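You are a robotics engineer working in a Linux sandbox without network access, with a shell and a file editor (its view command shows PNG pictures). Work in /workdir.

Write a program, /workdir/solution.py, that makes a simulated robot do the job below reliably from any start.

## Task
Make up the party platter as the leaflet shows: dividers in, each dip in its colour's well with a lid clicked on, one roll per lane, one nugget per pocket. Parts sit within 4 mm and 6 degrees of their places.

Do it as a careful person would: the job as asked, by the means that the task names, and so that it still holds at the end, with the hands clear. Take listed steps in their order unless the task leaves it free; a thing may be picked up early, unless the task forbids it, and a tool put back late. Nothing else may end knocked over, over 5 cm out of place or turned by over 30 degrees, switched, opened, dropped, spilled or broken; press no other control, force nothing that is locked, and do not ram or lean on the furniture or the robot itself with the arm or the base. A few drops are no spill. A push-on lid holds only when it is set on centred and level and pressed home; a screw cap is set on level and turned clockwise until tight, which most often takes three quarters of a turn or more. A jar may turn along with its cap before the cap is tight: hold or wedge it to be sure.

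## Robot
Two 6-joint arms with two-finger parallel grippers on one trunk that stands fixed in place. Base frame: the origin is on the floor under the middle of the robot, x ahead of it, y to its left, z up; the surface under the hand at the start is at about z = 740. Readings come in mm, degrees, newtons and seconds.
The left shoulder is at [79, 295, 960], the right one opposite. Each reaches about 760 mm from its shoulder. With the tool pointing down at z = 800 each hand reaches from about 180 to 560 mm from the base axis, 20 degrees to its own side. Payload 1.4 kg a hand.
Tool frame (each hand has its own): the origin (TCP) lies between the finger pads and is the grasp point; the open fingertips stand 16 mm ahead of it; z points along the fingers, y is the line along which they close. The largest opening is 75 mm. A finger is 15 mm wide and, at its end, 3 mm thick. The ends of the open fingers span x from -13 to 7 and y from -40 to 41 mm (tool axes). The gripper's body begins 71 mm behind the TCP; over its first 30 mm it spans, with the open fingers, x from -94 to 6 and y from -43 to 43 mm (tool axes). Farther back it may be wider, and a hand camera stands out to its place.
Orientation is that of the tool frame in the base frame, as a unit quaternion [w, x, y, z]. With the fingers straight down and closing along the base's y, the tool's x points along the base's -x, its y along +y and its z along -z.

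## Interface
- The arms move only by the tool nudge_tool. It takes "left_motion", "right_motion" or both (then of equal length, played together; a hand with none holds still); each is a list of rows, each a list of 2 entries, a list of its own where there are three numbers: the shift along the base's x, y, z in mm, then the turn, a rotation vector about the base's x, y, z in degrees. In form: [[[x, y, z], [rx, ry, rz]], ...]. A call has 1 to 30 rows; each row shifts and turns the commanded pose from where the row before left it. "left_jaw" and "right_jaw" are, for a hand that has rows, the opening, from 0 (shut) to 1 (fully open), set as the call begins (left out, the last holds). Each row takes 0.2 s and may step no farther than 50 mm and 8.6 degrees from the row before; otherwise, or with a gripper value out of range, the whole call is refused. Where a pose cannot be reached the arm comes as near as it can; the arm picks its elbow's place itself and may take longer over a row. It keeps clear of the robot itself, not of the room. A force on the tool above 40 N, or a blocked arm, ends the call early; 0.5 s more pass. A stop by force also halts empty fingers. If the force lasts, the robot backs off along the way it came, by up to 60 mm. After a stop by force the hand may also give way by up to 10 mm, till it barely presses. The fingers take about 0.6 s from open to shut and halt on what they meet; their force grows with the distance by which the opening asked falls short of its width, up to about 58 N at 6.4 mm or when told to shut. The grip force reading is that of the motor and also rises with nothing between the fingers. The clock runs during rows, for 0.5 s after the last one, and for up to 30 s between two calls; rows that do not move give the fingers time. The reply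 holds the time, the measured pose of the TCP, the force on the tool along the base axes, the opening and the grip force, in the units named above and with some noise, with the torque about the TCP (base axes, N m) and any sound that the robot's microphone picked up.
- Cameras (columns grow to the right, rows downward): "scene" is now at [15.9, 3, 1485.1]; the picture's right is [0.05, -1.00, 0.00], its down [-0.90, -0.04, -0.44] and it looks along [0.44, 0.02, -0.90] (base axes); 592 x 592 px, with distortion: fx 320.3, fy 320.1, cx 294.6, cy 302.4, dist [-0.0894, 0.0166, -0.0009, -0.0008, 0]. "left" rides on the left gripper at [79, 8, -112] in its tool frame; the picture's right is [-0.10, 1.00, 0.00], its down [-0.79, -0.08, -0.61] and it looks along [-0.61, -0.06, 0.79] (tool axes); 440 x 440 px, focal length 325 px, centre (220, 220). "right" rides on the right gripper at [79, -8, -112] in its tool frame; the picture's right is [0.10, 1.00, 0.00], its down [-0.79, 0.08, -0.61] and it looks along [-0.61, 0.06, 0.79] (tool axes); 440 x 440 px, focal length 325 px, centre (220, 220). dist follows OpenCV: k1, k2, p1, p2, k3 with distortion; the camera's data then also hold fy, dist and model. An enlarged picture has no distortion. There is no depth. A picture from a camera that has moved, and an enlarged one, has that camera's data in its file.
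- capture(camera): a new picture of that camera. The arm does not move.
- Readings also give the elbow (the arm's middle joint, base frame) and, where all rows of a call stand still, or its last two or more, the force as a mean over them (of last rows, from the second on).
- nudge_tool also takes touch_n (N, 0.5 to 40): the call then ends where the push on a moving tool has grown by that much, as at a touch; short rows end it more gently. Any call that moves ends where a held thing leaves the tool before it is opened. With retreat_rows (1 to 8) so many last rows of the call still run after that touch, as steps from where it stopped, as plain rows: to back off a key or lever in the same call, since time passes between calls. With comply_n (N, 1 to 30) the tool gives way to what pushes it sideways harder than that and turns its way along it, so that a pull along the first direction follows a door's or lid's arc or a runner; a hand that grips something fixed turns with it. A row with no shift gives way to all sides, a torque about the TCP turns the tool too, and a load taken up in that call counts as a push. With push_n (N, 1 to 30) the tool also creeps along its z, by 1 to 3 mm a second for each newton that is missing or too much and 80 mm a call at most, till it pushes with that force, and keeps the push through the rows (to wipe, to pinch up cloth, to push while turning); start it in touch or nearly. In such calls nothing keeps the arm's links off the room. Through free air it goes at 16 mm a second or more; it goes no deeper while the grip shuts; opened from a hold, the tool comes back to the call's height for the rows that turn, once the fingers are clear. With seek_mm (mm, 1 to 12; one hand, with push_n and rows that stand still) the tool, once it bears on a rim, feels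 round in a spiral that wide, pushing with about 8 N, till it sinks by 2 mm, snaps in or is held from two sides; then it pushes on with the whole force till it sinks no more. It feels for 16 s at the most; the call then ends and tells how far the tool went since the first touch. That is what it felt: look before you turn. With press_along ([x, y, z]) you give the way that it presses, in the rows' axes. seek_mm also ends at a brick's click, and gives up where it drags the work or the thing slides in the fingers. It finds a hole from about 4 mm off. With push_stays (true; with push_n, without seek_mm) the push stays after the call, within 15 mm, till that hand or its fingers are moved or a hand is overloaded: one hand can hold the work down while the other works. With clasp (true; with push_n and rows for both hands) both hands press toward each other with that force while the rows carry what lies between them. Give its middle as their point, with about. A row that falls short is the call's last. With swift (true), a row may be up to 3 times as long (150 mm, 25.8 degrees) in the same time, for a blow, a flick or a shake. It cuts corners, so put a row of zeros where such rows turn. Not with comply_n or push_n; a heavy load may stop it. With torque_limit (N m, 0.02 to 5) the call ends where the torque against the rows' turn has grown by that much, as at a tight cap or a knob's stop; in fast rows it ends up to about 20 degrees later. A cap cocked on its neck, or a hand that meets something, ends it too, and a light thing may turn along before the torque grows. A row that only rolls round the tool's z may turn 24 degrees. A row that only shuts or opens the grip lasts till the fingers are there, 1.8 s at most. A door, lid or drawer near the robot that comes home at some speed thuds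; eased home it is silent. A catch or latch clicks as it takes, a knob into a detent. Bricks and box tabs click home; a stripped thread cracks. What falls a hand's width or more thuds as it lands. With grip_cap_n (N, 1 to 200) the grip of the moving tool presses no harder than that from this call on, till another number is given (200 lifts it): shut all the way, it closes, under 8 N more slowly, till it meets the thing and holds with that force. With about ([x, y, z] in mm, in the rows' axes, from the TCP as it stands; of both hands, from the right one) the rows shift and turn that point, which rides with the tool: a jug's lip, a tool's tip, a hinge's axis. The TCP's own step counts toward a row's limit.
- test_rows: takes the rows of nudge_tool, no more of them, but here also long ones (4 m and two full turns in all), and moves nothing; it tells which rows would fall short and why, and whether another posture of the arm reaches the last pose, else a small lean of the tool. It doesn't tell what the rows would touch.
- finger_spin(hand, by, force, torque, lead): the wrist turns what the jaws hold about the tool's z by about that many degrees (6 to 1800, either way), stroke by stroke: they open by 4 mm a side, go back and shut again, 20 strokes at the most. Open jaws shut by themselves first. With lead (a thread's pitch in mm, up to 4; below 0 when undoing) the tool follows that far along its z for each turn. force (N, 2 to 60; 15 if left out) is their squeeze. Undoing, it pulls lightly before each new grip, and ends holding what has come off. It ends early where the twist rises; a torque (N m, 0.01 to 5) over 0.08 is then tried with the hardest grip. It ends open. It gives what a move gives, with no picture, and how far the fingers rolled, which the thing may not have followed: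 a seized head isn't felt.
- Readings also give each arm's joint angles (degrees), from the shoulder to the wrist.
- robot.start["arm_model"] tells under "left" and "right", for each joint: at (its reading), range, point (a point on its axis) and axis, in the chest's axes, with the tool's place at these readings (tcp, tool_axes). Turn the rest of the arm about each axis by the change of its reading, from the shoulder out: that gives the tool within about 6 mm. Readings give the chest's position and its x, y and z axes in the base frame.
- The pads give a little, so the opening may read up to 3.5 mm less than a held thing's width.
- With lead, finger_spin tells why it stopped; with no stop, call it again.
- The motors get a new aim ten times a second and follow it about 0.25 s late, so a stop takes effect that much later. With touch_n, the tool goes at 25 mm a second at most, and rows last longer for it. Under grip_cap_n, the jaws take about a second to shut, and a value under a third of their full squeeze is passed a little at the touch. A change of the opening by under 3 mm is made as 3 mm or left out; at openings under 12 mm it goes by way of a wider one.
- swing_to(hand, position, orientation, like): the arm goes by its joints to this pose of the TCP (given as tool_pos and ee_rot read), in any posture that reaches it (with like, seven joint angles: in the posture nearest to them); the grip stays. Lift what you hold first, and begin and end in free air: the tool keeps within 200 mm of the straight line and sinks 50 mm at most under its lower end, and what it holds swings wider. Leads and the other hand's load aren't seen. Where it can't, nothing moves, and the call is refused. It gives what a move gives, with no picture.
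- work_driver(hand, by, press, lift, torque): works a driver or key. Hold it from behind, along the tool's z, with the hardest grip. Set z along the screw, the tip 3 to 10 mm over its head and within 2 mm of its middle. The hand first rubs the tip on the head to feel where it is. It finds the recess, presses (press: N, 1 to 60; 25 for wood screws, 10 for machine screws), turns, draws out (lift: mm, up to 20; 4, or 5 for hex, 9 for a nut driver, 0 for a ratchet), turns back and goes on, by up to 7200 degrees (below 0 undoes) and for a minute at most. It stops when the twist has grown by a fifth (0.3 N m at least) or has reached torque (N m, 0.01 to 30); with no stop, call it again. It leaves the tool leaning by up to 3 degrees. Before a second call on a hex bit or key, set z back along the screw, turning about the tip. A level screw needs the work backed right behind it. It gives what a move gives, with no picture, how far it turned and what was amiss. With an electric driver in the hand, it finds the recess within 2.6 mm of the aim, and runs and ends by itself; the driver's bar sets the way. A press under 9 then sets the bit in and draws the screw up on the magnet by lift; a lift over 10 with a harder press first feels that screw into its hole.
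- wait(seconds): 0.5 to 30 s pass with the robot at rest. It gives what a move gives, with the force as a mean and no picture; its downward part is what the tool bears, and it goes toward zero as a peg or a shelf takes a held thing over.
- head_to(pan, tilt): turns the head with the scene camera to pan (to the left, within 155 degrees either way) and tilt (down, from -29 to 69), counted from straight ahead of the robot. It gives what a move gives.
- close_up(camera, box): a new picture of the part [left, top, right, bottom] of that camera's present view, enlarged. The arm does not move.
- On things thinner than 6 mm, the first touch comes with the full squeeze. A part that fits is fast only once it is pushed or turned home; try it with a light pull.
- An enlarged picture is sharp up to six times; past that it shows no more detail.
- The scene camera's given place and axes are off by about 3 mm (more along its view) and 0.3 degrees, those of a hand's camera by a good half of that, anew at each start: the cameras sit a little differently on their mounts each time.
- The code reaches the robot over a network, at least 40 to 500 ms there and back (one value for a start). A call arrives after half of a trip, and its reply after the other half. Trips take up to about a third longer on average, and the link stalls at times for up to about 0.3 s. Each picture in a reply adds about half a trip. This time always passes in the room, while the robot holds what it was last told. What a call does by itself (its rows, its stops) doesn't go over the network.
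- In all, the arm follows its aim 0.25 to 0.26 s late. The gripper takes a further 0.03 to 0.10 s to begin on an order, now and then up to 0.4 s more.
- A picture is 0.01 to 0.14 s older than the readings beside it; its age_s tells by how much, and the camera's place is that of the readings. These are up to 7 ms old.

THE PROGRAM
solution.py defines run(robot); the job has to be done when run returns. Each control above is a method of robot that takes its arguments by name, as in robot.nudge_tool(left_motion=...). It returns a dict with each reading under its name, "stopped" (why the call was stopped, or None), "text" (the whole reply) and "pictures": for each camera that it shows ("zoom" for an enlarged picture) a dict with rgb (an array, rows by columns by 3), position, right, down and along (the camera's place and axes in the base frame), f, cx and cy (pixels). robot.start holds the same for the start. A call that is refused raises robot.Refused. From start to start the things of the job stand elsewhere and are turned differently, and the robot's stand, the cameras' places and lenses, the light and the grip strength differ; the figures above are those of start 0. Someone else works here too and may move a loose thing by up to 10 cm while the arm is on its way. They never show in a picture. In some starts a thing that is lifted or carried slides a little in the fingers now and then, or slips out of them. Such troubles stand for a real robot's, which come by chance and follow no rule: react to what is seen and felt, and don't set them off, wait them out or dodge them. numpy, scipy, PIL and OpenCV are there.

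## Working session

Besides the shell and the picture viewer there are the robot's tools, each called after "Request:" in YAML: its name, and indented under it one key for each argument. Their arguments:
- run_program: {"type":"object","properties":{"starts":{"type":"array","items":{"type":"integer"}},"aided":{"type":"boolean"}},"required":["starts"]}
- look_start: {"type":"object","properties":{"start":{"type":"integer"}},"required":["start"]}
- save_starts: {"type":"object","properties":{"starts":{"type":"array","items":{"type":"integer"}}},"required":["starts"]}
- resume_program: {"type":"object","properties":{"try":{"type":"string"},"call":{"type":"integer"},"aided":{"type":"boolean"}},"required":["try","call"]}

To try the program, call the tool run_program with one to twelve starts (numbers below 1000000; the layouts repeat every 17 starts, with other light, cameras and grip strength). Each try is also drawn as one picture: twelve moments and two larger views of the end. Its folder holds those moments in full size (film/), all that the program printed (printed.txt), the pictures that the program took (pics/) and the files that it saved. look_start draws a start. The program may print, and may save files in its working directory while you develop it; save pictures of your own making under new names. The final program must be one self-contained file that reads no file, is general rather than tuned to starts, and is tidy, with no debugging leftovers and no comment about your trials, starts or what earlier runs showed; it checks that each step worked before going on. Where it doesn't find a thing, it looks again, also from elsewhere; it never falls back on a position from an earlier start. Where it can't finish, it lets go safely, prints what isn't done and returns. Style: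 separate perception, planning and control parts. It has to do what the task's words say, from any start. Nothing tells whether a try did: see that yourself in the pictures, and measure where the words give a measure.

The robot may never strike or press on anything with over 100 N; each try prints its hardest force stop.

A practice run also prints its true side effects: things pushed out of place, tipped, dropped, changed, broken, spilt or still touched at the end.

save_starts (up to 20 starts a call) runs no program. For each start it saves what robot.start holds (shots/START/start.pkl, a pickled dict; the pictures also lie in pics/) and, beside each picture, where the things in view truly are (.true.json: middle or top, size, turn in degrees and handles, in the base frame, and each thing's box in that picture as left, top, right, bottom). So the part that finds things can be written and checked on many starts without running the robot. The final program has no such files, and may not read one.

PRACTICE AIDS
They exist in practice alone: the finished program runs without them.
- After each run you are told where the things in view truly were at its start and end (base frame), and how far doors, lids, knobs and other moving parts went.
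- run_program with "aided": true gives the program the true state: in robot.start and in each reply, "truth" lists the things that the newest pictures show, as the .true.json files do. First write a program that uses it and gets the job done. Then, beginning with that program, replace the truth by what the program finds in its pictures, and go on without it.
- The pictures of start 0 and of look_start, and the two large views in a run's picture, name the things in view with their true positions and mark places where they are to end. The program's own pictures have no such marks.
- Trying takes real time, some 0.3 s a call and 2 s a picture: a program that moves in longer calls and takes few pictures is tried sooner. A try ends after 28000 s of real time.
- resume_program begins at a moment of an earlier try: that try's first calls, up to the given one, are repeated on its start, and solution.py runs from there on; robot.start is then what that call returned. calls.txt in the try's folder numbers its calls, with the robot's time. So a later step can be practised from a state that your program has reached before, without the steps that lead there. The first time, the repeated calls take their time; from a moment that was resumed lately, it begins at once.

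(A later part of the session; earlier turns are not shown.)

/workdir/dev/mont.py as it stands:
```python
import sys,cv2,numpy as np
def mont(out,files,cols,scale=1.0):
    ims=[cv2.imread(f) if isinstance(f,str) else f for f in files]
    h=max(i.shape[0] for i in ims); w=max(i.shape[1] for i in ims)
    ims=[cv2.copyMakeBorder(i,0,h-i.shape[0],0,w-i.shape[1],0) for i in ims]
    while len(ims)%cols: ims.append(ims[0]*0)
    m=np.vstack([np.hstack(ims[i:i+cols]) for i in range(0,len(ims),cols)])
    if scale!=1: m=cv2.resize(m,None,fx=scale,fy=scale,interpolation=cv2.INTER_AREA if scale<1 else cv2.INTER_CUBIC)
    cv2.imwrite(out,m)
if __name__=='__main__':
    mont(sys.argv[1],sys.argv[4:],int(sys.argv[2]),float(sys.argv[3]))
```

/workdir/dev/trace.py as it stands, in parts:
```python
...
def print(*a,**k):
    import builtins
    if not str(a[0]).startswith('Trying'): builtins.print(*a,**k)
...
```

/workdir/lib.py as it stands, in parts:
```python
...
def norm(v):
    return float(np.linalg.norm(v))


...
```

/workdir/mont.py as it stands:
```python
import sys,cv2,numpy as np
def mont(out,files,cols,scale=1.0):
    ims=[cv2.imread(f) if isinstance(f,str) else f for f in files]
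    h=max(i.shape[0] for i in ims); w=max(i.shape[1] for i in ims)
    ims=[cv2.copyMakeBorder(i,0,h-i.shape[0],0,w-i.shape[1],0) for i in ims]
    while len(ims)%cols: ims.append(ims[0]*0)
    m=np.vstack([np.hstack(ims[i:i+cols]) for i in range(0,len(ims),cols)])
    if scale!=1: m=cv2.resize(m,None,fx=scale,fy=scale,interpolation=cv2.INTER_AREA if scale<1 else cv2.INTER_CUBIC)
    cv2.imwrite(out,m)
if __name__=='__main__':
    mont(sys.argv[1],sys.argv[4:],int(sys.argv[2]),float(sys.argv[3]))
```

Request:
run_program:
  starts: [1013,1014,1015,1016,1017,1018,1019,1020,1021,1022]

```text
start 1013: the program ran to its end; ended at 1829 s after 805 calls; force stops 0; side effects: none; picture: runs/064_start1013/film.png
truly, at the start (base frame, mm): party platter middle [450.0, 34.0, 755.0], turned -90.0 degrees; platter divider middle [433.0, -354.0, 767.0], turned -90.0 degrees; platter divider middle [433.0, -400.0, 767.0], turned -90.0 degrees; golden spring roll middle [300.0, 401.0, 760.0], turned -87.0 degrees; golden spring roll middle [358.0, 407.0, 760.0], turned -92.0 degrees; golden spring roll middle [416.0, 401.0, 760.0], turned -89.0 degrees; golden spring roll middle [474.0, 407.0, 760.0], turned -93.0 degrees; golden spring roll middle [532.0, 401.0, 760.0], turned -88.0 degrees; golden nugget middle [286.0, 274.0, 759.0], turned -74.0 degrees; golden nugget middle [358.0, 278.0, 759.0], turned -96.0 degrees; golden nugget middle [416.0, 270.0, 759.0], turned 92.0 degrees; golden nugget middle [474.0, 278.0, 759.0], turned -87.0 degrees; golden nugget middle [632.0, 368.0, 754.0], turned -92.0 degrees; golden nugget middle [630.0, 299.0, 756.0], turned 89.0 degrees; chilli dip cup middle [423.0, -200.0, 764.0], turned -90.0 degrees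; mustard dip cup middle [518.0, -200.0, 764.0], turned -90.0 degrees
truly, at the end (base frame, mm): party platter middle [450.0, 34.0, 755.0], turned -90.0 degrees; platter divider middle [451.0, -8.0, 765.0], turned -90.0 degrees; platter divider middle [451.0, 76.0, 765.0], turned -90.0 degrees; golden spring roll middle [430.0, 139.0, 758.0], turned -90.0 degrees; golden spring roll middle [510.0, 141.0, 758.0], turned -90.0 degrees; golden spring roll middle [547.0, 141.0, 758.0], turned -91.0 degrees; golden spring roll middle [470.0, 139.0, 758.0], turned -91.0 degrees; golden spring roll middle [392.0, 139.0, 758.0], turned -91.0 degrees; golden spring roll middle [353.0, 139.0, 758.0], turned -90.0 degrees; golden nugget middle [527.0, -103.0, 757.0], turned 180.0 degrees; golden nugget middle [374.0, -101.0, 757.0], turned -180.0 degrees; golden nugget middle [530.0, -45.0, 757.0], turned -179.0 degrees; golden nugget middle [451.0, -101.0, 757.0], turned -3.0 degrees; golden nugget middle [451.0, -45.0, 757.0], turned 180.0 degrees; golden nugget middle [372.0, -44.0, 757.0], turned -178.0 degrees; chilli dip cup middle [372.0, 34.0, 762.0], turned -90.0 degrees
The platter is made up.

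start 1014: the program ran to its end; ended at 1887 s after 767 calls; force stops 0; side effects: none; picture: runs/064_start1014/film.png
truly, at the start (base frame, mm): party platter middle [384.0, -8.0, 755.0], turned -89.0 degrees; platter divider middle [393.0, -404.0, 767.0], turned -90.0 degrees; platter divider middle [393.0, -450.0, 767.0], turned -90.0 degrees; golden spring roll middle [229.0, 432.0, 760.0], turned -102.0 degrees; golden spring roll middle [301.0, 379.0, 760.0], turned -94.0 degrees; golden spring roll middle [361.0, 333.0, 760.0], turned -88.0 degrees; golden spring roll middle [416.0, 375.0, 760.0], turned -95.0 degrees; golden spring roll middle [474.0, 367.0, 760.0], turned -90.0 degrees; golden spring roll middle [532.0, 370.0, 760.0], turned -93.0 degrees; golden nugget middle [226.0, 218.0, 759.0], turned -81.0 degrees; golden nugget middle [225.0, 299.0, 759.0], turned 108.0 degrees; golden nugget middle [354.0, 240.0, 759.0], turned 90.0 degrees; golden nugget middle [412.0, 246.0, 759.0], turned -89.0 degrees; golden nugget middle [525.0, 243.0, 759.0], turned -63.0 degrees; golden nugget middle [702.0, 308.0, 751.0], turned -4.0 degrees; chilli dip cup middle [344.0, -248.0, 764.0], turned 55.0 degrees
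truly, at the end (base frame, mm): party platter middle [384.0, -8.0, 755.0], turned -89.0 degrees; platter divider middle [384.0, -50.0, 765.0], turned -89.0 degrees; platter divider middle [383.0, 34.0, 765.0], turned -89.0 degrees; golden spring roll middle [284.0, 96.0, 758.0], turned 90.0 degrees; golden spring roll middle [363.0, 97.0, 758.0], turned -89.0 degrees; golden spring roll middle [480.0, 100.0, 758.0], turned -89.0 degrees; golden spring roll middle [324.0, 95.0, 758.0], turned -89.0 degrees; golden spring roll middle [441.0, 99.0, 758.0], turned -89.0 degrees; golden spring roll middle [402.0, 97.0, 758.0], turned -89.0 degrees; golden nugget middle [465.0, -142.0, 757.0], turned -177.0 degrees; golden nugget middle [385.0, -86.0, 757.0], turned -178.0 degrees; golden nugget middle [464.0, -84.0, 757.0], turned -177.0 degrees; golden nugget middle [309.0, -144.0, 757.0], turned -175.0 degrees; golden nugget middle [387.0, -144.0, 757.0], turned 1.0 degrees; golden nugget middle [309.0, -88.0, 757.0], turned -179.0 degrees; chilli dip cup middle [306.0, -10.0, 762.0], turned 57.0 degrees
Trying anew: the lid is not where it was
The platter is made up.

start 1015: the program ran to its end; ended at 1817 s after 814 calls; force stops 0; side effects: none; picture: runs/064_start1015/film.png
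truly, at the start (base frame, mm): party platter middle [440.0, -21.0, 755.0], turned -89.0 degrees; platter divider middle [390.0, -408.0, 767.0], turned -90.0 degrees; platter divider middle [390.0, -454.0, 767.0], turned -90.0 degrees; golden spring roll middle [226.0, 400.0, 760.0], turned 99.0 degrees; golden spring roll middle [306.0, 413.0, 760.0], turned -91.0 degrees; golden spring roll middle [350.0, 353.0, 760.0], turned -90.0 degrees; golden spring roll middle [399.0, 391.0, 760.0], turned 92.0 degrees; golden spring roll middle [466.0, 352.0, 760.0], turned -89.0 degrees; golden spring roll middle [524.0, 358.0, 760.0], turned -92.0 degrees; golden nugget middle [233.0, 224.0, 759.0], turned -86.0 degrees; golden nugget middle [291.0, 231.0, 759.0], turned -97.0 degrees; golden nugget middle [354.0, 247.0, 759.0], turned 89.0 degrees; golden nugget middle [407.0, 230.0, 759.0], turned -88.0 degrees; golden nugget middle [489.0, 200.0, 759.0], turned -84.0 degrees; golden nugget middle [654.0, 243.0, 751.0], turned -153.0 degrees; chilli dip cup middle [382.0, -254.0, 764.0], turned -90.0 degrees
truly, at the end (base frame, mm): party platter middle [440.0, -21.0, 755.0], turned -89.0 degrees; platter divider middle [441.0, -64.0, 765.0], turned -89.0 degrees; platter divider middle [439.0, 21.0, 765.0], turned -89.0 degrees; golden spring roll middle [339.0, 84.0, 758.0], turned 91.0 degrees; golden spring roll middle [538.0, 85.0, 758.0], turned -90.0 degrees; golden spring roll middle [496.0, 86.0, 758.0], turned -88.0 degrees; golden spring roll middle [418.0, 84.0, 758.0], turned 91.0 degrees; golden spring roll middle [458.0, 84.0, 758.0], turned -89.0 degrees; golden spring roll middle [378.0, 83.0, 758.0], turned -90.0 degrees; golden nugget middle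 [522.0, -154.0, 757.0], turned -177.0 degrees; golden nugget middle [442.0, -159.0, 757.0], turned 177.0 degrees; golden nugget middle [442.0, -98.0, 757.0], turned -177.0 degrees; golden nugget middle [521.0, -99.0, 757.0], turned 178.0 degrees; golden nugget middle [365.0, -159.0, 757.0], turned 3.0 degrees; golden nugget middle [365.0, -100.0, 757.0], turned -179.0 degrees; chilli dip cup middle [362.0, -24.0, 762.0], turned -89.0 degrees
The platter is made up.

start 1016: the program ran to its end; ended at 1925 s after 823 calls; force stops 0; side effects: none; picture: runs/064_start1016/film.png
truly, at the start (base frame, mm): party platter middle [417.0, 22.0, 755.0], turned -89.0 degrees; platter divider middle [394.0, -361.0, 767.0], turned -90.0 degrees; platter divider middle [394.0, -407.0, 767.0], turned -90.0 degrees; golden spring roll middle [225.0, 450.0, 760.0], turned -84.0 degrees; golden spring roll middle [291.0, 421.0, 760.0], turned -91.0 degrees; golden spring roll middle [349.0, 416.0, 760.0], turned -88.0 degrees; golden spring roll middle [407.0, 423.0, 760.0], turned -92.0 degrees; golden spring roll middle [465.0, 418.0, 760.0], turned -87.0 degrees; golden spring roll middle [570.0, 487.0, 752.0], turned 106.0 degrees; golden nugget middle [217.0, 322.0, 759.0], turned 99.0 degrees; golden nugget middle [289.0, 271.0, 759.0], turned 15.0 degrees; golden nugget middle [351.0, 285.0, 759.0], turned 93.0 degrees; golden nugget middle [409.0, 294.0, 759.0], turned -86.0 degrees; golden nugget middle [600.0, 342.0, 751.0], turned 116.0 degrees; golden nugget middle [526.0, 389.0, 759.0], turned -91.0 degrees; chilli dip cup middle [383.0, -207.0, 764.0], turned -90.0 degrees
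truly, at the end (base frame, mm): party platter middle [417.0, 22.0, 755.0], turned -89.0 degrees; platter divider middle [417.0, 64.0, 765.0], turned -89.0 degrees; platter divider middle [418.0, -20.0, 765.0], turned -89.0 degrees; golden spring roll middle [357.0, 127.0, 758.0], turned -90.0 degrees; golden spring roll middle [396.0, 128.0, 758.0], turned -89.0 degrees; golden spring roll middle [513.0, 130.0, 758.0], turned -90.0 degrees; golden spring roll middle [434.0, 128.0, 758.0], turned -89.0 degrees; golden spring roll middle [474.0, 128.0, 758.0], turned -89.0 degrees; golden spring roll middle [317.0, 125.0, 758.0], turned 90.0 degrees; golden nugget middle [419.0, -56.0, 757.0], turned -179.0 degrees; golden nugget middle [498.0, -112.0, 757.0], turned -1.0 degrees; golden nugget middle [341.0, -114.0, 757.0], turned -178.0 degrees; golden nugget middle [421.0, -113.0, 757.0], turned 0.0 degrees; golden nugget middle [339.0, -56.0, 757.0], turned -1.0 degrees; golden nugget middle [498.0, -55.0, 757.0], turned -179.0 degrees; chilli dip cup middle [339.0, 21.0, 762.0], turned -89.0 degrees
The platter is made up.

start 1017: the program ran to its end; ended at 1525 s after 732 calls; force stops 0; side effects: none; picture: runs/064_start1017/film.png
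truly, at the start (base frame, mm): party platter middle [352.0, 107.0, 755.0], turned -85.0 degrees; platter divider middle [345.0, -293.0, 767.0], turned -90.0 degrees; platter divider middle [345.0, -339.0, 767.0], turned -90.0 degrees; golden spring roll middle [192.0, 492.0, 760.0], turned -85.0 degrees; golden spring roll middle [250.0, 500.0, 760.0], turned -90.0 degrees; golden spring roll middle [308.0, 495.0, 760.0], turned -87.0 degrees; golden spring roll middle [366.0, 503.0, 760.0], turned -91.0 degrees; golden spring roll middle [424.0, 499.0, 760.0], turned -86.0 degrees; golden spring roll middle [482.0, 506.0, 760.0], turned -89.0 degrees; golden nugget middle [178.0, 354.0, 759.0], turned -97.0 degrees; golden nugget middle [254.0, 371.0, 759.0], turned -94.0 degrees; golden nugget middle [312.0, 365.0, 759.0], turned 94.0 degrees; golden nugget middle [370.0, 374.0, 759.0], turned -85.0 degrees; golden nugget middle [428.0, 342.0, 759.0], turned -101.0 degrees; golden nugget middle [579.0, 420.0, 751.0], turned 125.0 degrees; chilli dip cup middle [352.0, -155.0, 764.0], turned 84.0 degrees
truly, at the end (base frame, mm): party platter middle [352.0, 107.0, 755.0], turned -85.0 degrees; platter divider middle [356.0, 65.0, 765.0], turned -85.0 degrees; platter divider middle [348.0, 149.0, 765.0], turned -85.0 degrees; golden spring roll middle [441.0, 221.0, 758.0], turned -87.0 degrees; golden spring roll middle [326.0, 211.0, 758.0], turned -85.0 degrees; golden spring roll middle [364.0, 215.0, 758.0], turned -85.0 degrees; golden spring roll middle [286.0, 207.0, 758.0], turned -85.0 degrees; golden spring roll middle [404.0, 218.0, 758.0], turned -85.0 degrees; golden spring roll middle [245.0, 204.0, 758.0], turned -86.0 degrees; golden nugget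 middle [282.0, 21.0, 757.0], turned -176.0 degrees; golden nugget middle [365.0, -28.0, 757.0], turned -174.0 degrees; golden nugget middle [286.0, -35.0, 757.0], turned 3.0 degrees; golden nugget middle [438.0, 37.0, 757.0], turned -172.0 degrees; golden nugget middle [443.0, -20.0, 757.0], turned -173.0 degrees; golden nugget middle [360.0, 29.0, 757.0], turned 4.0 degrees; chilli dip cup middle [274.0, 100.0, 762.0], turned 87.0 degrees
Trying anew: the left arm was stopped: stopped in row 8 (left hand): the held thing left the tool; the commanded pose is now the measured one
The platter is made up.

start 1018: the program ran to its end; ended at 1760 s after 856 calls; force stops 0; side effects: none; picture: runs/064_start1018/film.png
truly, at the start (base frame, mm): party platter middle [450.0, -66.0, 755.0], turned -90.0 degrees; platter divider middle [430.0, -460.0, 767.0], turned -88.0 degrees; platter divider middle [432.0, -506.0, 767.0], turned -88.0 degrees; golden spring roll middle [300.0, 301.0, 760.0], turned -87.0 degrees; golden spring roll middle [358.0, 307.0, 760.0], turned -92.0 degrees; golden spring roll middle [416.0, 301.0, 760.0], turned -89.0 degrees; golden spring roll middle [474.0, 307.0, 760.0], turned -93.0 degrees; golden spring roll middle [532.0, 301.0, 760.0], turned -88.0 degrees; golden spring roll middle [590.0, 307.0, 760.0], turned -91.0 degrees; golden nugget middle [296.0, 156.0, 759.0], turned -96.0 degrees; golden nugget middle [358.0, 178.0, 759.0], turned -96.0 degrees; golden nugget middle [416.0, 170.0, 759.0], turned 92.0 degrees; golden nugget middle [474.0, 178.0, 759.0], turned -87.0 degrees; golden nugget middle [554.0, 203.0, 759.0], turned -66.0 degrees; chilli dip cup middle [413.0, -306.0, 764.0], turned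 -88.0 degrees; mustard dip cup middle [550.0, -310.0, 764.0], turned -12.0 degrees
truly, at the end (base frame, mm): party platter middle [450.0, -66.0, 755.0], turned -90.0 degrees; platter divider middle [450.0, -24.0, 765.0], turned -90.0 degrees; platter divider middle [450.0, -108.0, 765.0], turned -90.0 degrees; golden spring roll middle [390.0, 39.0, 758.0], turned -92.0 degrees; golden spring roll middle [510.0, 40.0, 758.0], turned -90.0 degrees; golden spring roll middle [550.0, 40.0, 758.0], turned -91.0 degrees; golden spring roll middle [430.0, 38.0, 758.0], turned -90.0 degrees; golden spring roll middle [471.0, 39.0, 758.0], turned -90.0 degrees; golden spring roll middle [352.0, 40.0, 758.0], turned -90.0 degrees; golden nugget middle [530.0, -202.0, 757.0], turned 180.0 degrees; golden nugget middle [452.0, -201.0, 757.0], turned -176.0 degrees; golden nugget middle [374.0, -203.0, 757.0], turned 0.0 degrees; golden nugget middle [530.0, -144.0, 757.0], turned -179.0 degrees; golden nugget middle [374.0, -143.0, 757.0], turned 1.0 degrees; golden nugget middle [451.0, -144.0, 757.0], turned -1.0 degrees; chilli dip cup middle [373.0, -66.0, 762.0], turned -88.0 degrees
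The platter is made up.

start 1019: the program ran to its end; ended at 1597 s after 720 calls; force stops 0; side effects: none; picture: runs/064_start1019/film.png
truly, at the start (base frame, mm): party platter middle [376.0, 31.0, 755.0], turned -88.0 degrees; platter divider middle [327.0, -355.0, 767.0], turned -89.0 degrees; platter divider middle [328.0, -401.0, 767.0], turned -89.0 degrees; golden spring roll middle [175.0, 456.0, 760.0], turned 89.0 degrees; golden spring roll middle [243.0, 420.0, 760.0], turned -88.0 degrees; golden spring roll middle [302.0, 418.0, 760.0], turned -85.0 degrees; golden spring roll middle [359.0, 429.0, 760.0], turned -89.0 degrees; golden spring roll middle [417.0, 427.0, 760.0], turned -84.0 degrees; golden spring roll middle [475.0, 437.0, 760.0], turned -87.0 degrees; golden nugget middle [184.0, 327.0, 759.0], turned 95.0 degrees; golden nugget middle [249.0, 280.0, 759.0], turned -83.0 degrees; golden nugget middle [312.0, 288.0, 759.0], turned 96.0 degrees; golden nugget middle [369.0, 300.0, 759.0], turned -83.0 degrees; golden nugget middle [417.0, 338.0, 759.0], turned -81.0 degrees; golden nugget middle [507.0, 341.0, 759.0], turned 121.0 degrees; chilli dip cup middle [314.0, -201.0, 764.0], turned -89.0 degrees
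truly, at the end (base frame, mm): party platter middle [376.0, 31.0, 755.0], turned -88.0 degrees; platter divider middle [374.0, 73.0, 765.0], turned -88.0 degrees; platter divider middle [376.0, -11.0, 765.0], turned -88.0 degrees; golden spring roll middle [273.0, 134.0, 758.0], turned -90.0 degrees; golden spring roll middle [314.0, 133.0, 758.0], turned -89.0 degrees; golden spring roll middle [391.0, 137.0, 758.0], turned -89.0 degrees; golden spring roll middle [470.0, 139.0, 758.0], turned -88.0 degrees; golden spring roll middle [353.0, 135.0, 758.0], turned -88.0 degrees; golden spring roll middle [432.0, 137.0, 758.0], turned -88.0 degrees; golden nugget middle [302.0, -49.0, 757.0], turned -176.0 degrees; golden nugget middle [303.0, -106.0, 757.0], turned 3.0 degrees; golden nugget middle [379.0, -47.0, 757.0], turned -177.0 degrees; golden nugget middle [455.0, -46.0, 757.0], turned -1.0 degrees; golden nugget middle [378.0, -105.0, 757.0], turned 2.0 degrees; golden nugget middle [460.0, -102.0, 757.0], turned -177.0 degrees; chilli dip cup middle [298.0, 28.0, 762.0], turned -86.0 degrees
The platter is made up.

start 1020: the program ran to its end; ended at 1817 s after 864 calls; force stops 0; side effects: none; picture: runs/064_start1020/film.png
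truly, at the start (base frame, mm): party platter middle [350.0, -16.0, 755.0], turned -90.0 degrees; platter divider middle [345.0, -393.0, 767.0], turned -90.0 degrees; platter divider middle [345.0, -439.0, 767.0], turned -90.0 degrees; golden spring roll middle [177.0, 400.0, 760.0], turned 90.0 degrees; golden spring roll middle [239.0, 393.0, 760.0], turned 90.0 degrees; golden spring roll middle [316.0, 351.0, 760.0], turned -89.0 degrees; golden spring roll middle [374.0, 357.0, 760.0], turned -93.0 degrees; golden spring roll middle [432.0, 351.0, 760.0], turned -88.0 degrees; golden spring roll middle [490.0, 357.0, 760.0], turned -91.0 degrees; golden nugget middle [217.0, 282.0, 759.0], turned -3.0 degrees; golden nugget middle [254.0, 195.0, 759.0], turned -100.0 degrees; golden nugget middle [316.0, 220.0, 759.0], turned 92.0 degrees; golden nugget middle [374.0, 228.0, 759.0], turned -87.0 degrees; golden nugget middle [626.0, 238.0, 751.0], turned -133.0 degrees; golden nugget middle [490.0, 228.0, 759.0], turned -94.0 degrees; chilli dip cup middle [335.0, -239.0, 764.0], turned -90.0 degrees
truly, at the end (base frame, mm): party platter middle [350.0, -16.0, 755.0], turned -90.0 degrees; platter divider middle [351.0, -58.0, 765.0], turned -90.0 degrees; platter divider middle [350.0, 26.0, 765.0], turned -90.0 degrees; golden spring roll middle [250.0, 90.0, 758.0], turned -90.0 degrees; golden spring roll middle [407.0, 90.0, 758.0], turned 90.0 degrees; golden spring roll middle [447.0, 90.0, 758.0], turned -90.0 degrees; golden spring roll middle [291.0, 89.0, 758.0], turned -90.0 degrees; golden spring roll middle [369.0, 89.0, 758.0], turned -90.0 degrees; golden spring roll middle [328.0, 88.0, 758.0], turned -90.0 degrees; golden nugget middle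 [350.0, -94.0, 757.0], turned -178.0 degrees; golden nugget middle [429.0, -153.0, 757.0], turned -180.0 degrees; golden nugget middle [428.0, -93.0, 757.0], turned -178.0 degrees; golden nugget middle [274.0, -152.0, 757.0], turned -1.0 degrees; golden nugget middle [273.0, -94.0, 757.0], turned -180.0 degrees; golden nugget middle [348.0, -152.0, 757.0], turned -179.0 degrees; chilli dip cup middle [272.0, -17.0, 762.0], turned -90.0 degrees
Trying anew: the left arm was stopped: stopped in row 6 (left hand): the held thing left the tool; the commanded pose is now the measured one
The platter is made up.

start 1021: the program ran to its end; ended at 1831 s after 832 calls; force stops 0; side effects: none; picture: runs/064_start1021/film.png
truly, at the start (base frame, mm): party platter middle [409.0, -13.0, 755.0], turned -90.0 degrees; platter divider middle [445.0, -393.0, 767.0], turned -90.0 degrees; platter divider middle [445.0, -439.0, 767.0], turned -90.0 degrees; golden spring roll middle [294.0, 422.0, 760.0], turned 90.0 degrees; golden spring roll middle [342.0, 377.0, 760.0], turned -91.0 degrees; golden spring roll middle [400.0, 372.0, 760.0], turned -88.0 degrees; golden spring roll middle [458.0, 380.0, 760.0], turned -92.0 degrees; golden spring roll middle [516.0, 375.0, 760.0], turned -87.0 degrees; golden spring roll middle [595.0, 431.0, 760.0], turned 0.0 degrees; golden nugget middle [287.0, 238.0, 759.0], turned -84.0 degrees; golden nugget middle [401.0, 244.0, 759.0], turned -124.0 degrees; golden nugget middle [461.0, 251.0, 759.0], turned -86.0 degrees; golden nugget middle [548.0, 245.0, 759.0], turned 143.0 degrees; golden nugget middle [753.0, 226.0, 751.0], turned 60.0 degrees; mustard dip cup middle [563.0, -241.0, 764.0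], turned 57.0 degrees; plum dip cup middle [340.0, -239.0, 764.0], turned -90.0 degrees
truly, at the end (base frame, mm): party platter middle [409.0, -13.0, 755.0], turned -90.0 degrees; platter divider middle [409.0, 29.0, 765.0], turned -90.0 degrees; platter divider middle [408.0, -55.0, 765.0], turned -90.0 degrees; golden spring roll middle [348.0, 92.0, 758.0], turned 90.0 degrees; golden spring roll middle [508.0, 92.0, 758.0], turned -91.0 degrees; golden spring roll middle [428.0, 93.0, 758.0], turned -91.0 degrees; golden spring roll middle [468.0, 92.0, 758.0], turned -91.0 degrees; golden spring roll middle [387.0, 93.0, 758.0], turned -90.0 degrees; golden spring roll middle [310.0, 93.0, 758.0], turned -90.0 degrees; golden nugget middle [486.0, -148.0, 757.0], turned -178.0 degrees; golden nugget middle [331.0, -149.0, 757.0], turned -179.0 degrees; golden nugget middle [410.0, -148.0, 757.0], turned -1.0 degrees; golden nugget middle [487.0, -93.0, 757.0], turned 179.0 degrees; golden nugget middle [409.0, -92.0, 757.0], turned 178.0 degrees; golden nugget middle [330.0, -91.0, 757.0], turned 1.0 degrees; chilli dip cup middle [331.0, -14.0, 762.0], turned -152.0 degrees
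The platter is made up.

start 1022: the program ran to its end; ended at 1746 s after 699 calls; force stops 0; side effects: none; picture: runs/064_start1022/film.png
truly, at the start (base frame, mm): party platter middle [350.0, 34.0, 755.0], turned -90.0 degrees; platter divider middle [345.0, -343.0, 767.0], turned -90.0 degrees; platter divider middle [345.0, -389.0, 767.0], turned -90.0 degrees; golden spring roll middle [200.0, 401.0, 760.0], turned -87.0 degrees; golden spring roll middle [258.0, 407.0, 760.0], turned -92.0 degrees; golden spring roll middle [316.0, 401.0, 760.0], turned -89.0 degrees; golden spring roll middle [374.0, 407.0, 760.0], turned -93.0 degrees; golden spring roll middle [434.0, 466.0, 760.0], turned -78.0 degrees; golden spring roll middle [494.0, 471.0, 760.0], turned -86.0 degrees; golden nugget middle [200.0, 270.0, 759.0], turned -85.0 degrees; golden nugget middle [258.0, 278.0, 759.0], turned -96.0 degrees; golden nugget middle [316.0, 270.0, 759.0], turned 92.0 degrees; golden nugget middle [374.0, 278.0, 759.0], turned -87.0 degrees; golden nugget middle [462.0, 269.0, 759.0], turned 19.0 degrees; golden nugget middle [628.0, 313.0, 751.0], turned 85.0 degrees; chilli dip cup middle [335.0, -189.0, 764.0], turned -90.0 degrees
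truly, at the end (base frame, mm): party platter middle [350.0, 34.0, 755.0], turned -90.0 degrees; platter divider middle [349.0, 76.0, 765.0], turned -90.0 degrees; platter divider middle [349.0, -8.0, 765.0], turned -90.0 degrees; golden spring roll middle [252.0, 140.0, 758.0], turned -90.0 degrees; golden spring roll middle [290.0, 139.0, 758.0], turned -91.0 degrees; golden spring roll middle [447.0, 141.0, 758.0], turned -90.0 degrees; golden spring roll middle [332.0, 140.0, 758.0], turned -90.0 degrees; golden spring roll middle [370.0, 138.0, 758.0], turned -91.0 degrees; golden spring roll middle [407.0, 140.0, 758.0], turned -90.0 degrees; golden nugget middle [349.0, -44.0, 757.0], turned -177.0 degrees; golden nugget middle [350.0, -102.0, 757.0], turned 179.0 degrees; golden nugget middle [273.0, -102.0, 757.0], turned -177.0 degrees; golden nugget middle [428.0, -44.0, 757.0], turned -2.0 degrees; golden nugget middle [428.0, -101.0, 757.0], turned 1.0 degrees; golden nugget middle [272.0, -45.0, 757.0], turned -3.0 degrees; chilli dip cup middle [271.0, 33.0, 762.0], turned -91.0 degrees
The platter is made up.
```

```bash
cd /workdir; ls runs/064_start1013 runs/064_start1013/film; ls runs/064_start1013/pics | tail -8; cat > dev/t44.py <<'E'
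import numpy as np
T={
1013:((450,34,-90),[(451,-8,-90),(451,76,-90)],[(430,139,-90),(510,141,-90),(547,141,-91),(470,139,-91),(392,139,-91),(353,139,-90)],[(527,-103,180),(374,-101,180),(530,-45,-179),(451,-101,-3),(451,-45,180),(372,-44,-178)],(372,34)),
1014:((384,-8,-89),[(384,-50,-89),(383,34,-89)],[(284,96,90),(363,97,-89),(480,100,-89),(324,95,-89),(441,99,-89),(402,97,-89)],[(465,-142,-177),(385,-86,-178),(464,-84,-177),(309,-144,-175),(387,-144,1),(309,-88,-179)],(306,-10)),
1015:((440,-21,-89),[(441,-64,-89),(439,21,-89)],[(339,84,91),(538,85,-90),(496,86,-88),(418,84,91),(458,84,-89),(378,83,-90)],[(522,-154,-177),(442,-159,177),(442,-98,-177),(521,-99,178),(365,-159,3),(365,-100,-179)],(362,-24)),
1016:((417,22,-89),[(417,64,-89),(418,-20,-89)],[(357,127,-90),(396,128,-89),(513,130,-90),(434,128,-89),(474,128,-89),(317,125,90)],[(419,-56,-179),(498,-112,-1),(341,-114,-178),(421,-113,0),(339,-56,-1),(498,-55,-179)],(339,21)),
1017:((352,107,-85),[(356,65,-85),(348,149,-85)],[(441,221,-87),(326,211,-85),(364,215,-85),(286,207,-85),(404,218,-85),(245,204,-86)],[(282,21,-176),(365,-28,-174),(286,-35,3),(438,37,-172),(443,-20,-173),(360,29,4)],(274,100)),
1018:((450,-66,-90),[(450,-24,-90),(450,-108,-90)],[(390,39,-92),(510,40,-90),(550,40,-91),(430,38,-90),(471,39,-90),(352,40,-90)],[(530,-202,180),(452,-201,-176),(374,-203,0),(530,-144,-179),(374,-143,1),(451,-144,-1)],(373,-66)),
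1019:((376,31,-88),[(374,73,-88),(376,-11,-88)],[(273,134,-90),(314,133,-89),(391,137,-89),(470,139,-88),(353,135,-88),(432,137,-88)],[(302,-49,-176),(303,-106,3),(379,-47,-177),(455,-46,-1),(378,-105,2),(460,-102,-177)],(298,28)),
1020:((350,-16,-90),[(351,-58,-90),(350,26,-90)],[(250,90,-90),(407,90,90),(447,90,-90),(291,89,-90),(369,89,-90),(328,88,-90)],[(350,-94,-178),(429,-153,-180),(428,-93,-178),(274,-152,-1),(273,-94,-180),(348,-152,-179)],(272,-17)),
1021:((409,-13,-90),[(409,29,-90),(408,-55,-90)],[(348,92,90),(508,92,-91),(428,93,-91),(468,92,-91),(387,93,-90),(310,93,-90)],[(486,-148,-178),(331,-149,-179),(410,-148,-1),(487,-93,179),(409,-92,178),(330,-91,1)],(331,-14)),
1022:((350,34,-90),[(349,76,-90),(349,-8,-90)],[(252,140,-90),(290,139,-91),(447,141,-90),(332,140,-90),(370,138,-91),(407,140,-90)],[(349,-44,-177),(350,-102,179),(273,-102,-177),(428,-44,-2),(428,-101,1),(272,-45,-3)],(271,33))}
SL=[(0,42.4),(0,-42.4)]; LA=[(s*x,106) for x in(19.7,59.2,98.6) for s in(1,-1)]; PO=[(x,y) for x in(-78,0,78) for y in(-78,-136)]
def report(T):
  for k,(p,D,R,N,C) in T.items():
    a=np.radians(p[2]+90); M=np.array([[np.cos(a),np.sin(a)],[-np.sin(a),np.cos(a)]]); out=[]
    for name,parts,places,off in(('div',D,SL,0),('roll',R,LA,0),('nug',N,PO,90),('cup',[(*C,p[2])],[(-78,0)],0)):
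        d=np.array([[np.linalg.norm(M@(np.array(q[:2])-p[:2])-pl) for pl in places] for q in parts])
        assert len(set(d.argmin(1)))==len(parts)
        out.append('%s %.1f mm %d deg'%(name,d.min(1).max(),max(abs((q[2]-p[2]-off+90)%180-90) for q in parts)))
    print(k,' | '.join(out))
if __name__=='__main__': report(T)
E
python3 dev/t44.py; cd dev; python3 - <<'E'
import glob
from mont import mont
f=[sorted(glob.glob(d+'/pics/*_zoom.png'))[-1] for d in sorted(glob.glob('/workdir/runs/064_*'))]
from PIL import Image
print([Image.open(x).size for x in f],f[0])
mont('/workdir/tmp/ends064.png',f,4,0.8)
E
```

```text
runs/064_start1013:
calls.txt
film
film.png
pics
printed.txt
solution.py

runs/064_start1013/film:
00_0s.png
01_50s.png
02_99s.png
03_165s.png
04_271s.png
05_426s.png
06_661s.png
07_820s.png
08_1008s.png
09_1251s.png
10_1540s.png
11_1829s.png
865_right.json
865_right.png
868_zoom.json
868_zoom.png
869_zoom.json
869_zoom.png
870_zoom.json
870_zoom.png
1013 div 1.1 mm 0 deg | roll 1.9 mm 1 deg | nug 2.2 mm 3 deg | cup 0.0 mm 0 deg
1014 div 0.8 mm 0 deg | roll 2.2 mm 1 deg | nug 1.8 mm 4 deg | cup 0.6 mm 0 deg
1015 div 0.7 mm 0 deg | roll 2.1 mm 1 deg | nug 2.3 mm 4 deg | cup 1.6 mm 0 deg
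1016 div 0.8 mm 0 deg | roll 1.3 mm 1 deg | nug 1.9 mm 2 deg | cup 0.4 mm 0 deg
1017 div 0.4 mm 0 deg | roll 2.9 mm 2 deg | nug 2.2 mm 3 deg | cup 0.4 mm 0 deg
1018 div 0.4 mm 0 deg | roll 2.0 mm 2 deg | nug 2.2 mm 4 deg | cup 1.0 mm 0 deg
1019 div 1.5 mm 0 deg | roll 2.1 mm 2 deg | nug 2.7 mm 3 deg | cup 0.3 mm 0 deg
1020 div 1.1 mm 0 deg | roll 3.0 mm 0 deg | nug 2.0 mm 2 deg | cup 1.0 mm 0 deg
1021 div 1.1 mm 0 deg | roll 2.3 mm 1 deg | nug 2.0 mm 2 deg | cup 1.0 mm 0 deg
1022 div 1.1 mm 0 deg | roll 2.2 mm 1 deg | nug 1.0 mm 3 deg | cup 1.4 mm 0 deg
[(592, 592), (592, 592), (592, 592), (592, 592), (592, 592), (592, 592), (592, 592), (592, 592), (592, 592), (592, 592)] /workdir/runs/064_start1013/pics/870_zoom.png
```

View /workdir/tmp/ends064.png

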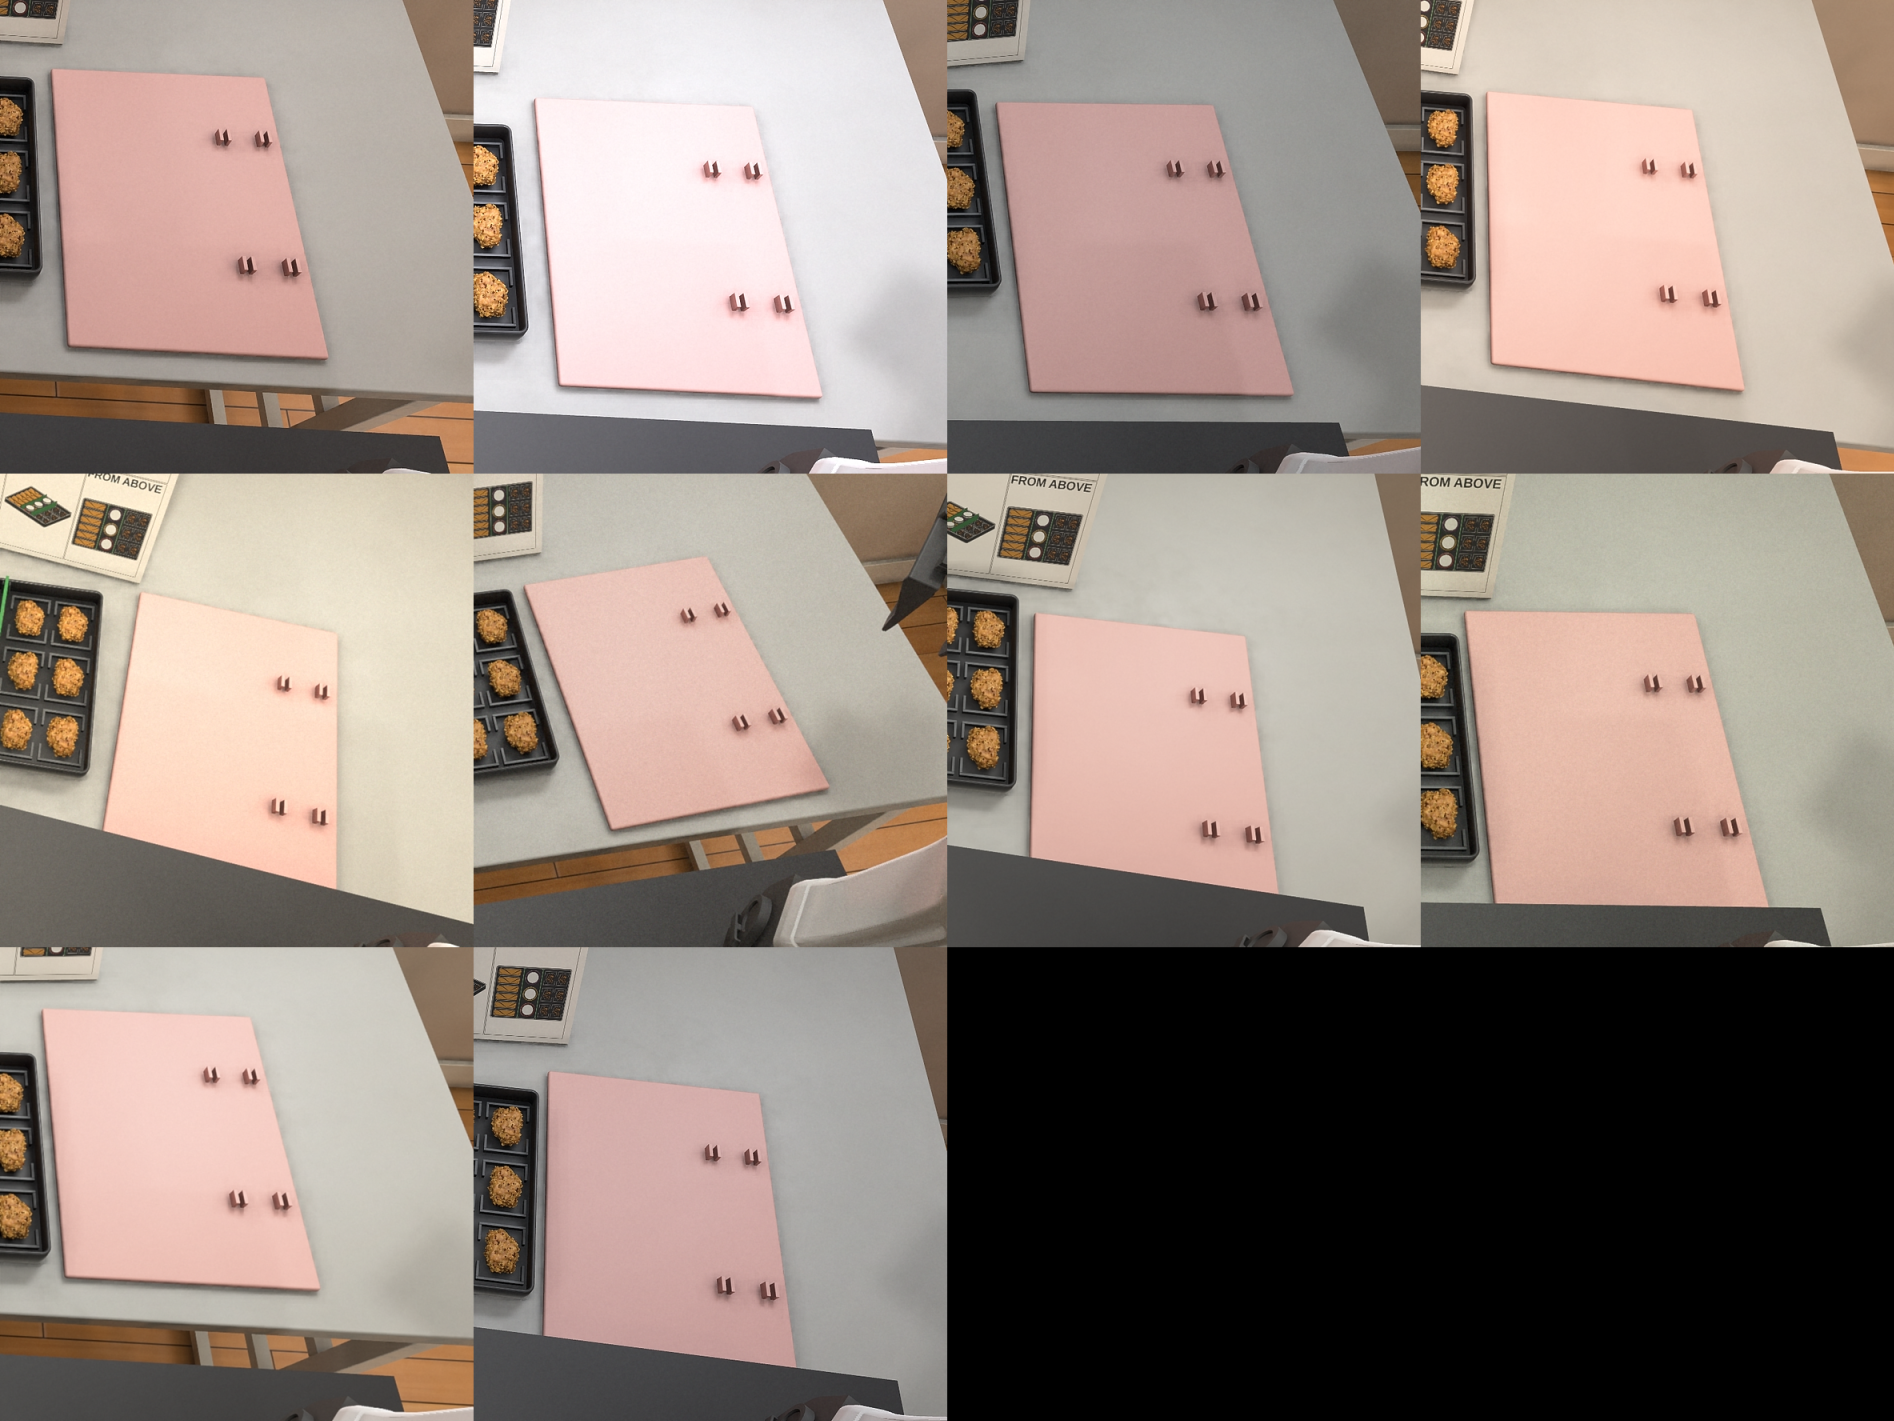

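```bash
cd /workdir/dev; python3 - <<'E'
import glob,re
from mont import mont
f=[sorted(glob.glob(d+'/pics/*_zoom.png'),key=lambda x:int(re.findall(r'(\d+)_zoom',x)[0]))[-3] for d in sorted(glob.glob('/workdir/runs/064_*'))]
mont('/workdir/tmp/ends064b.png',f,4,0.8)
E
```

```text
(no output)
```

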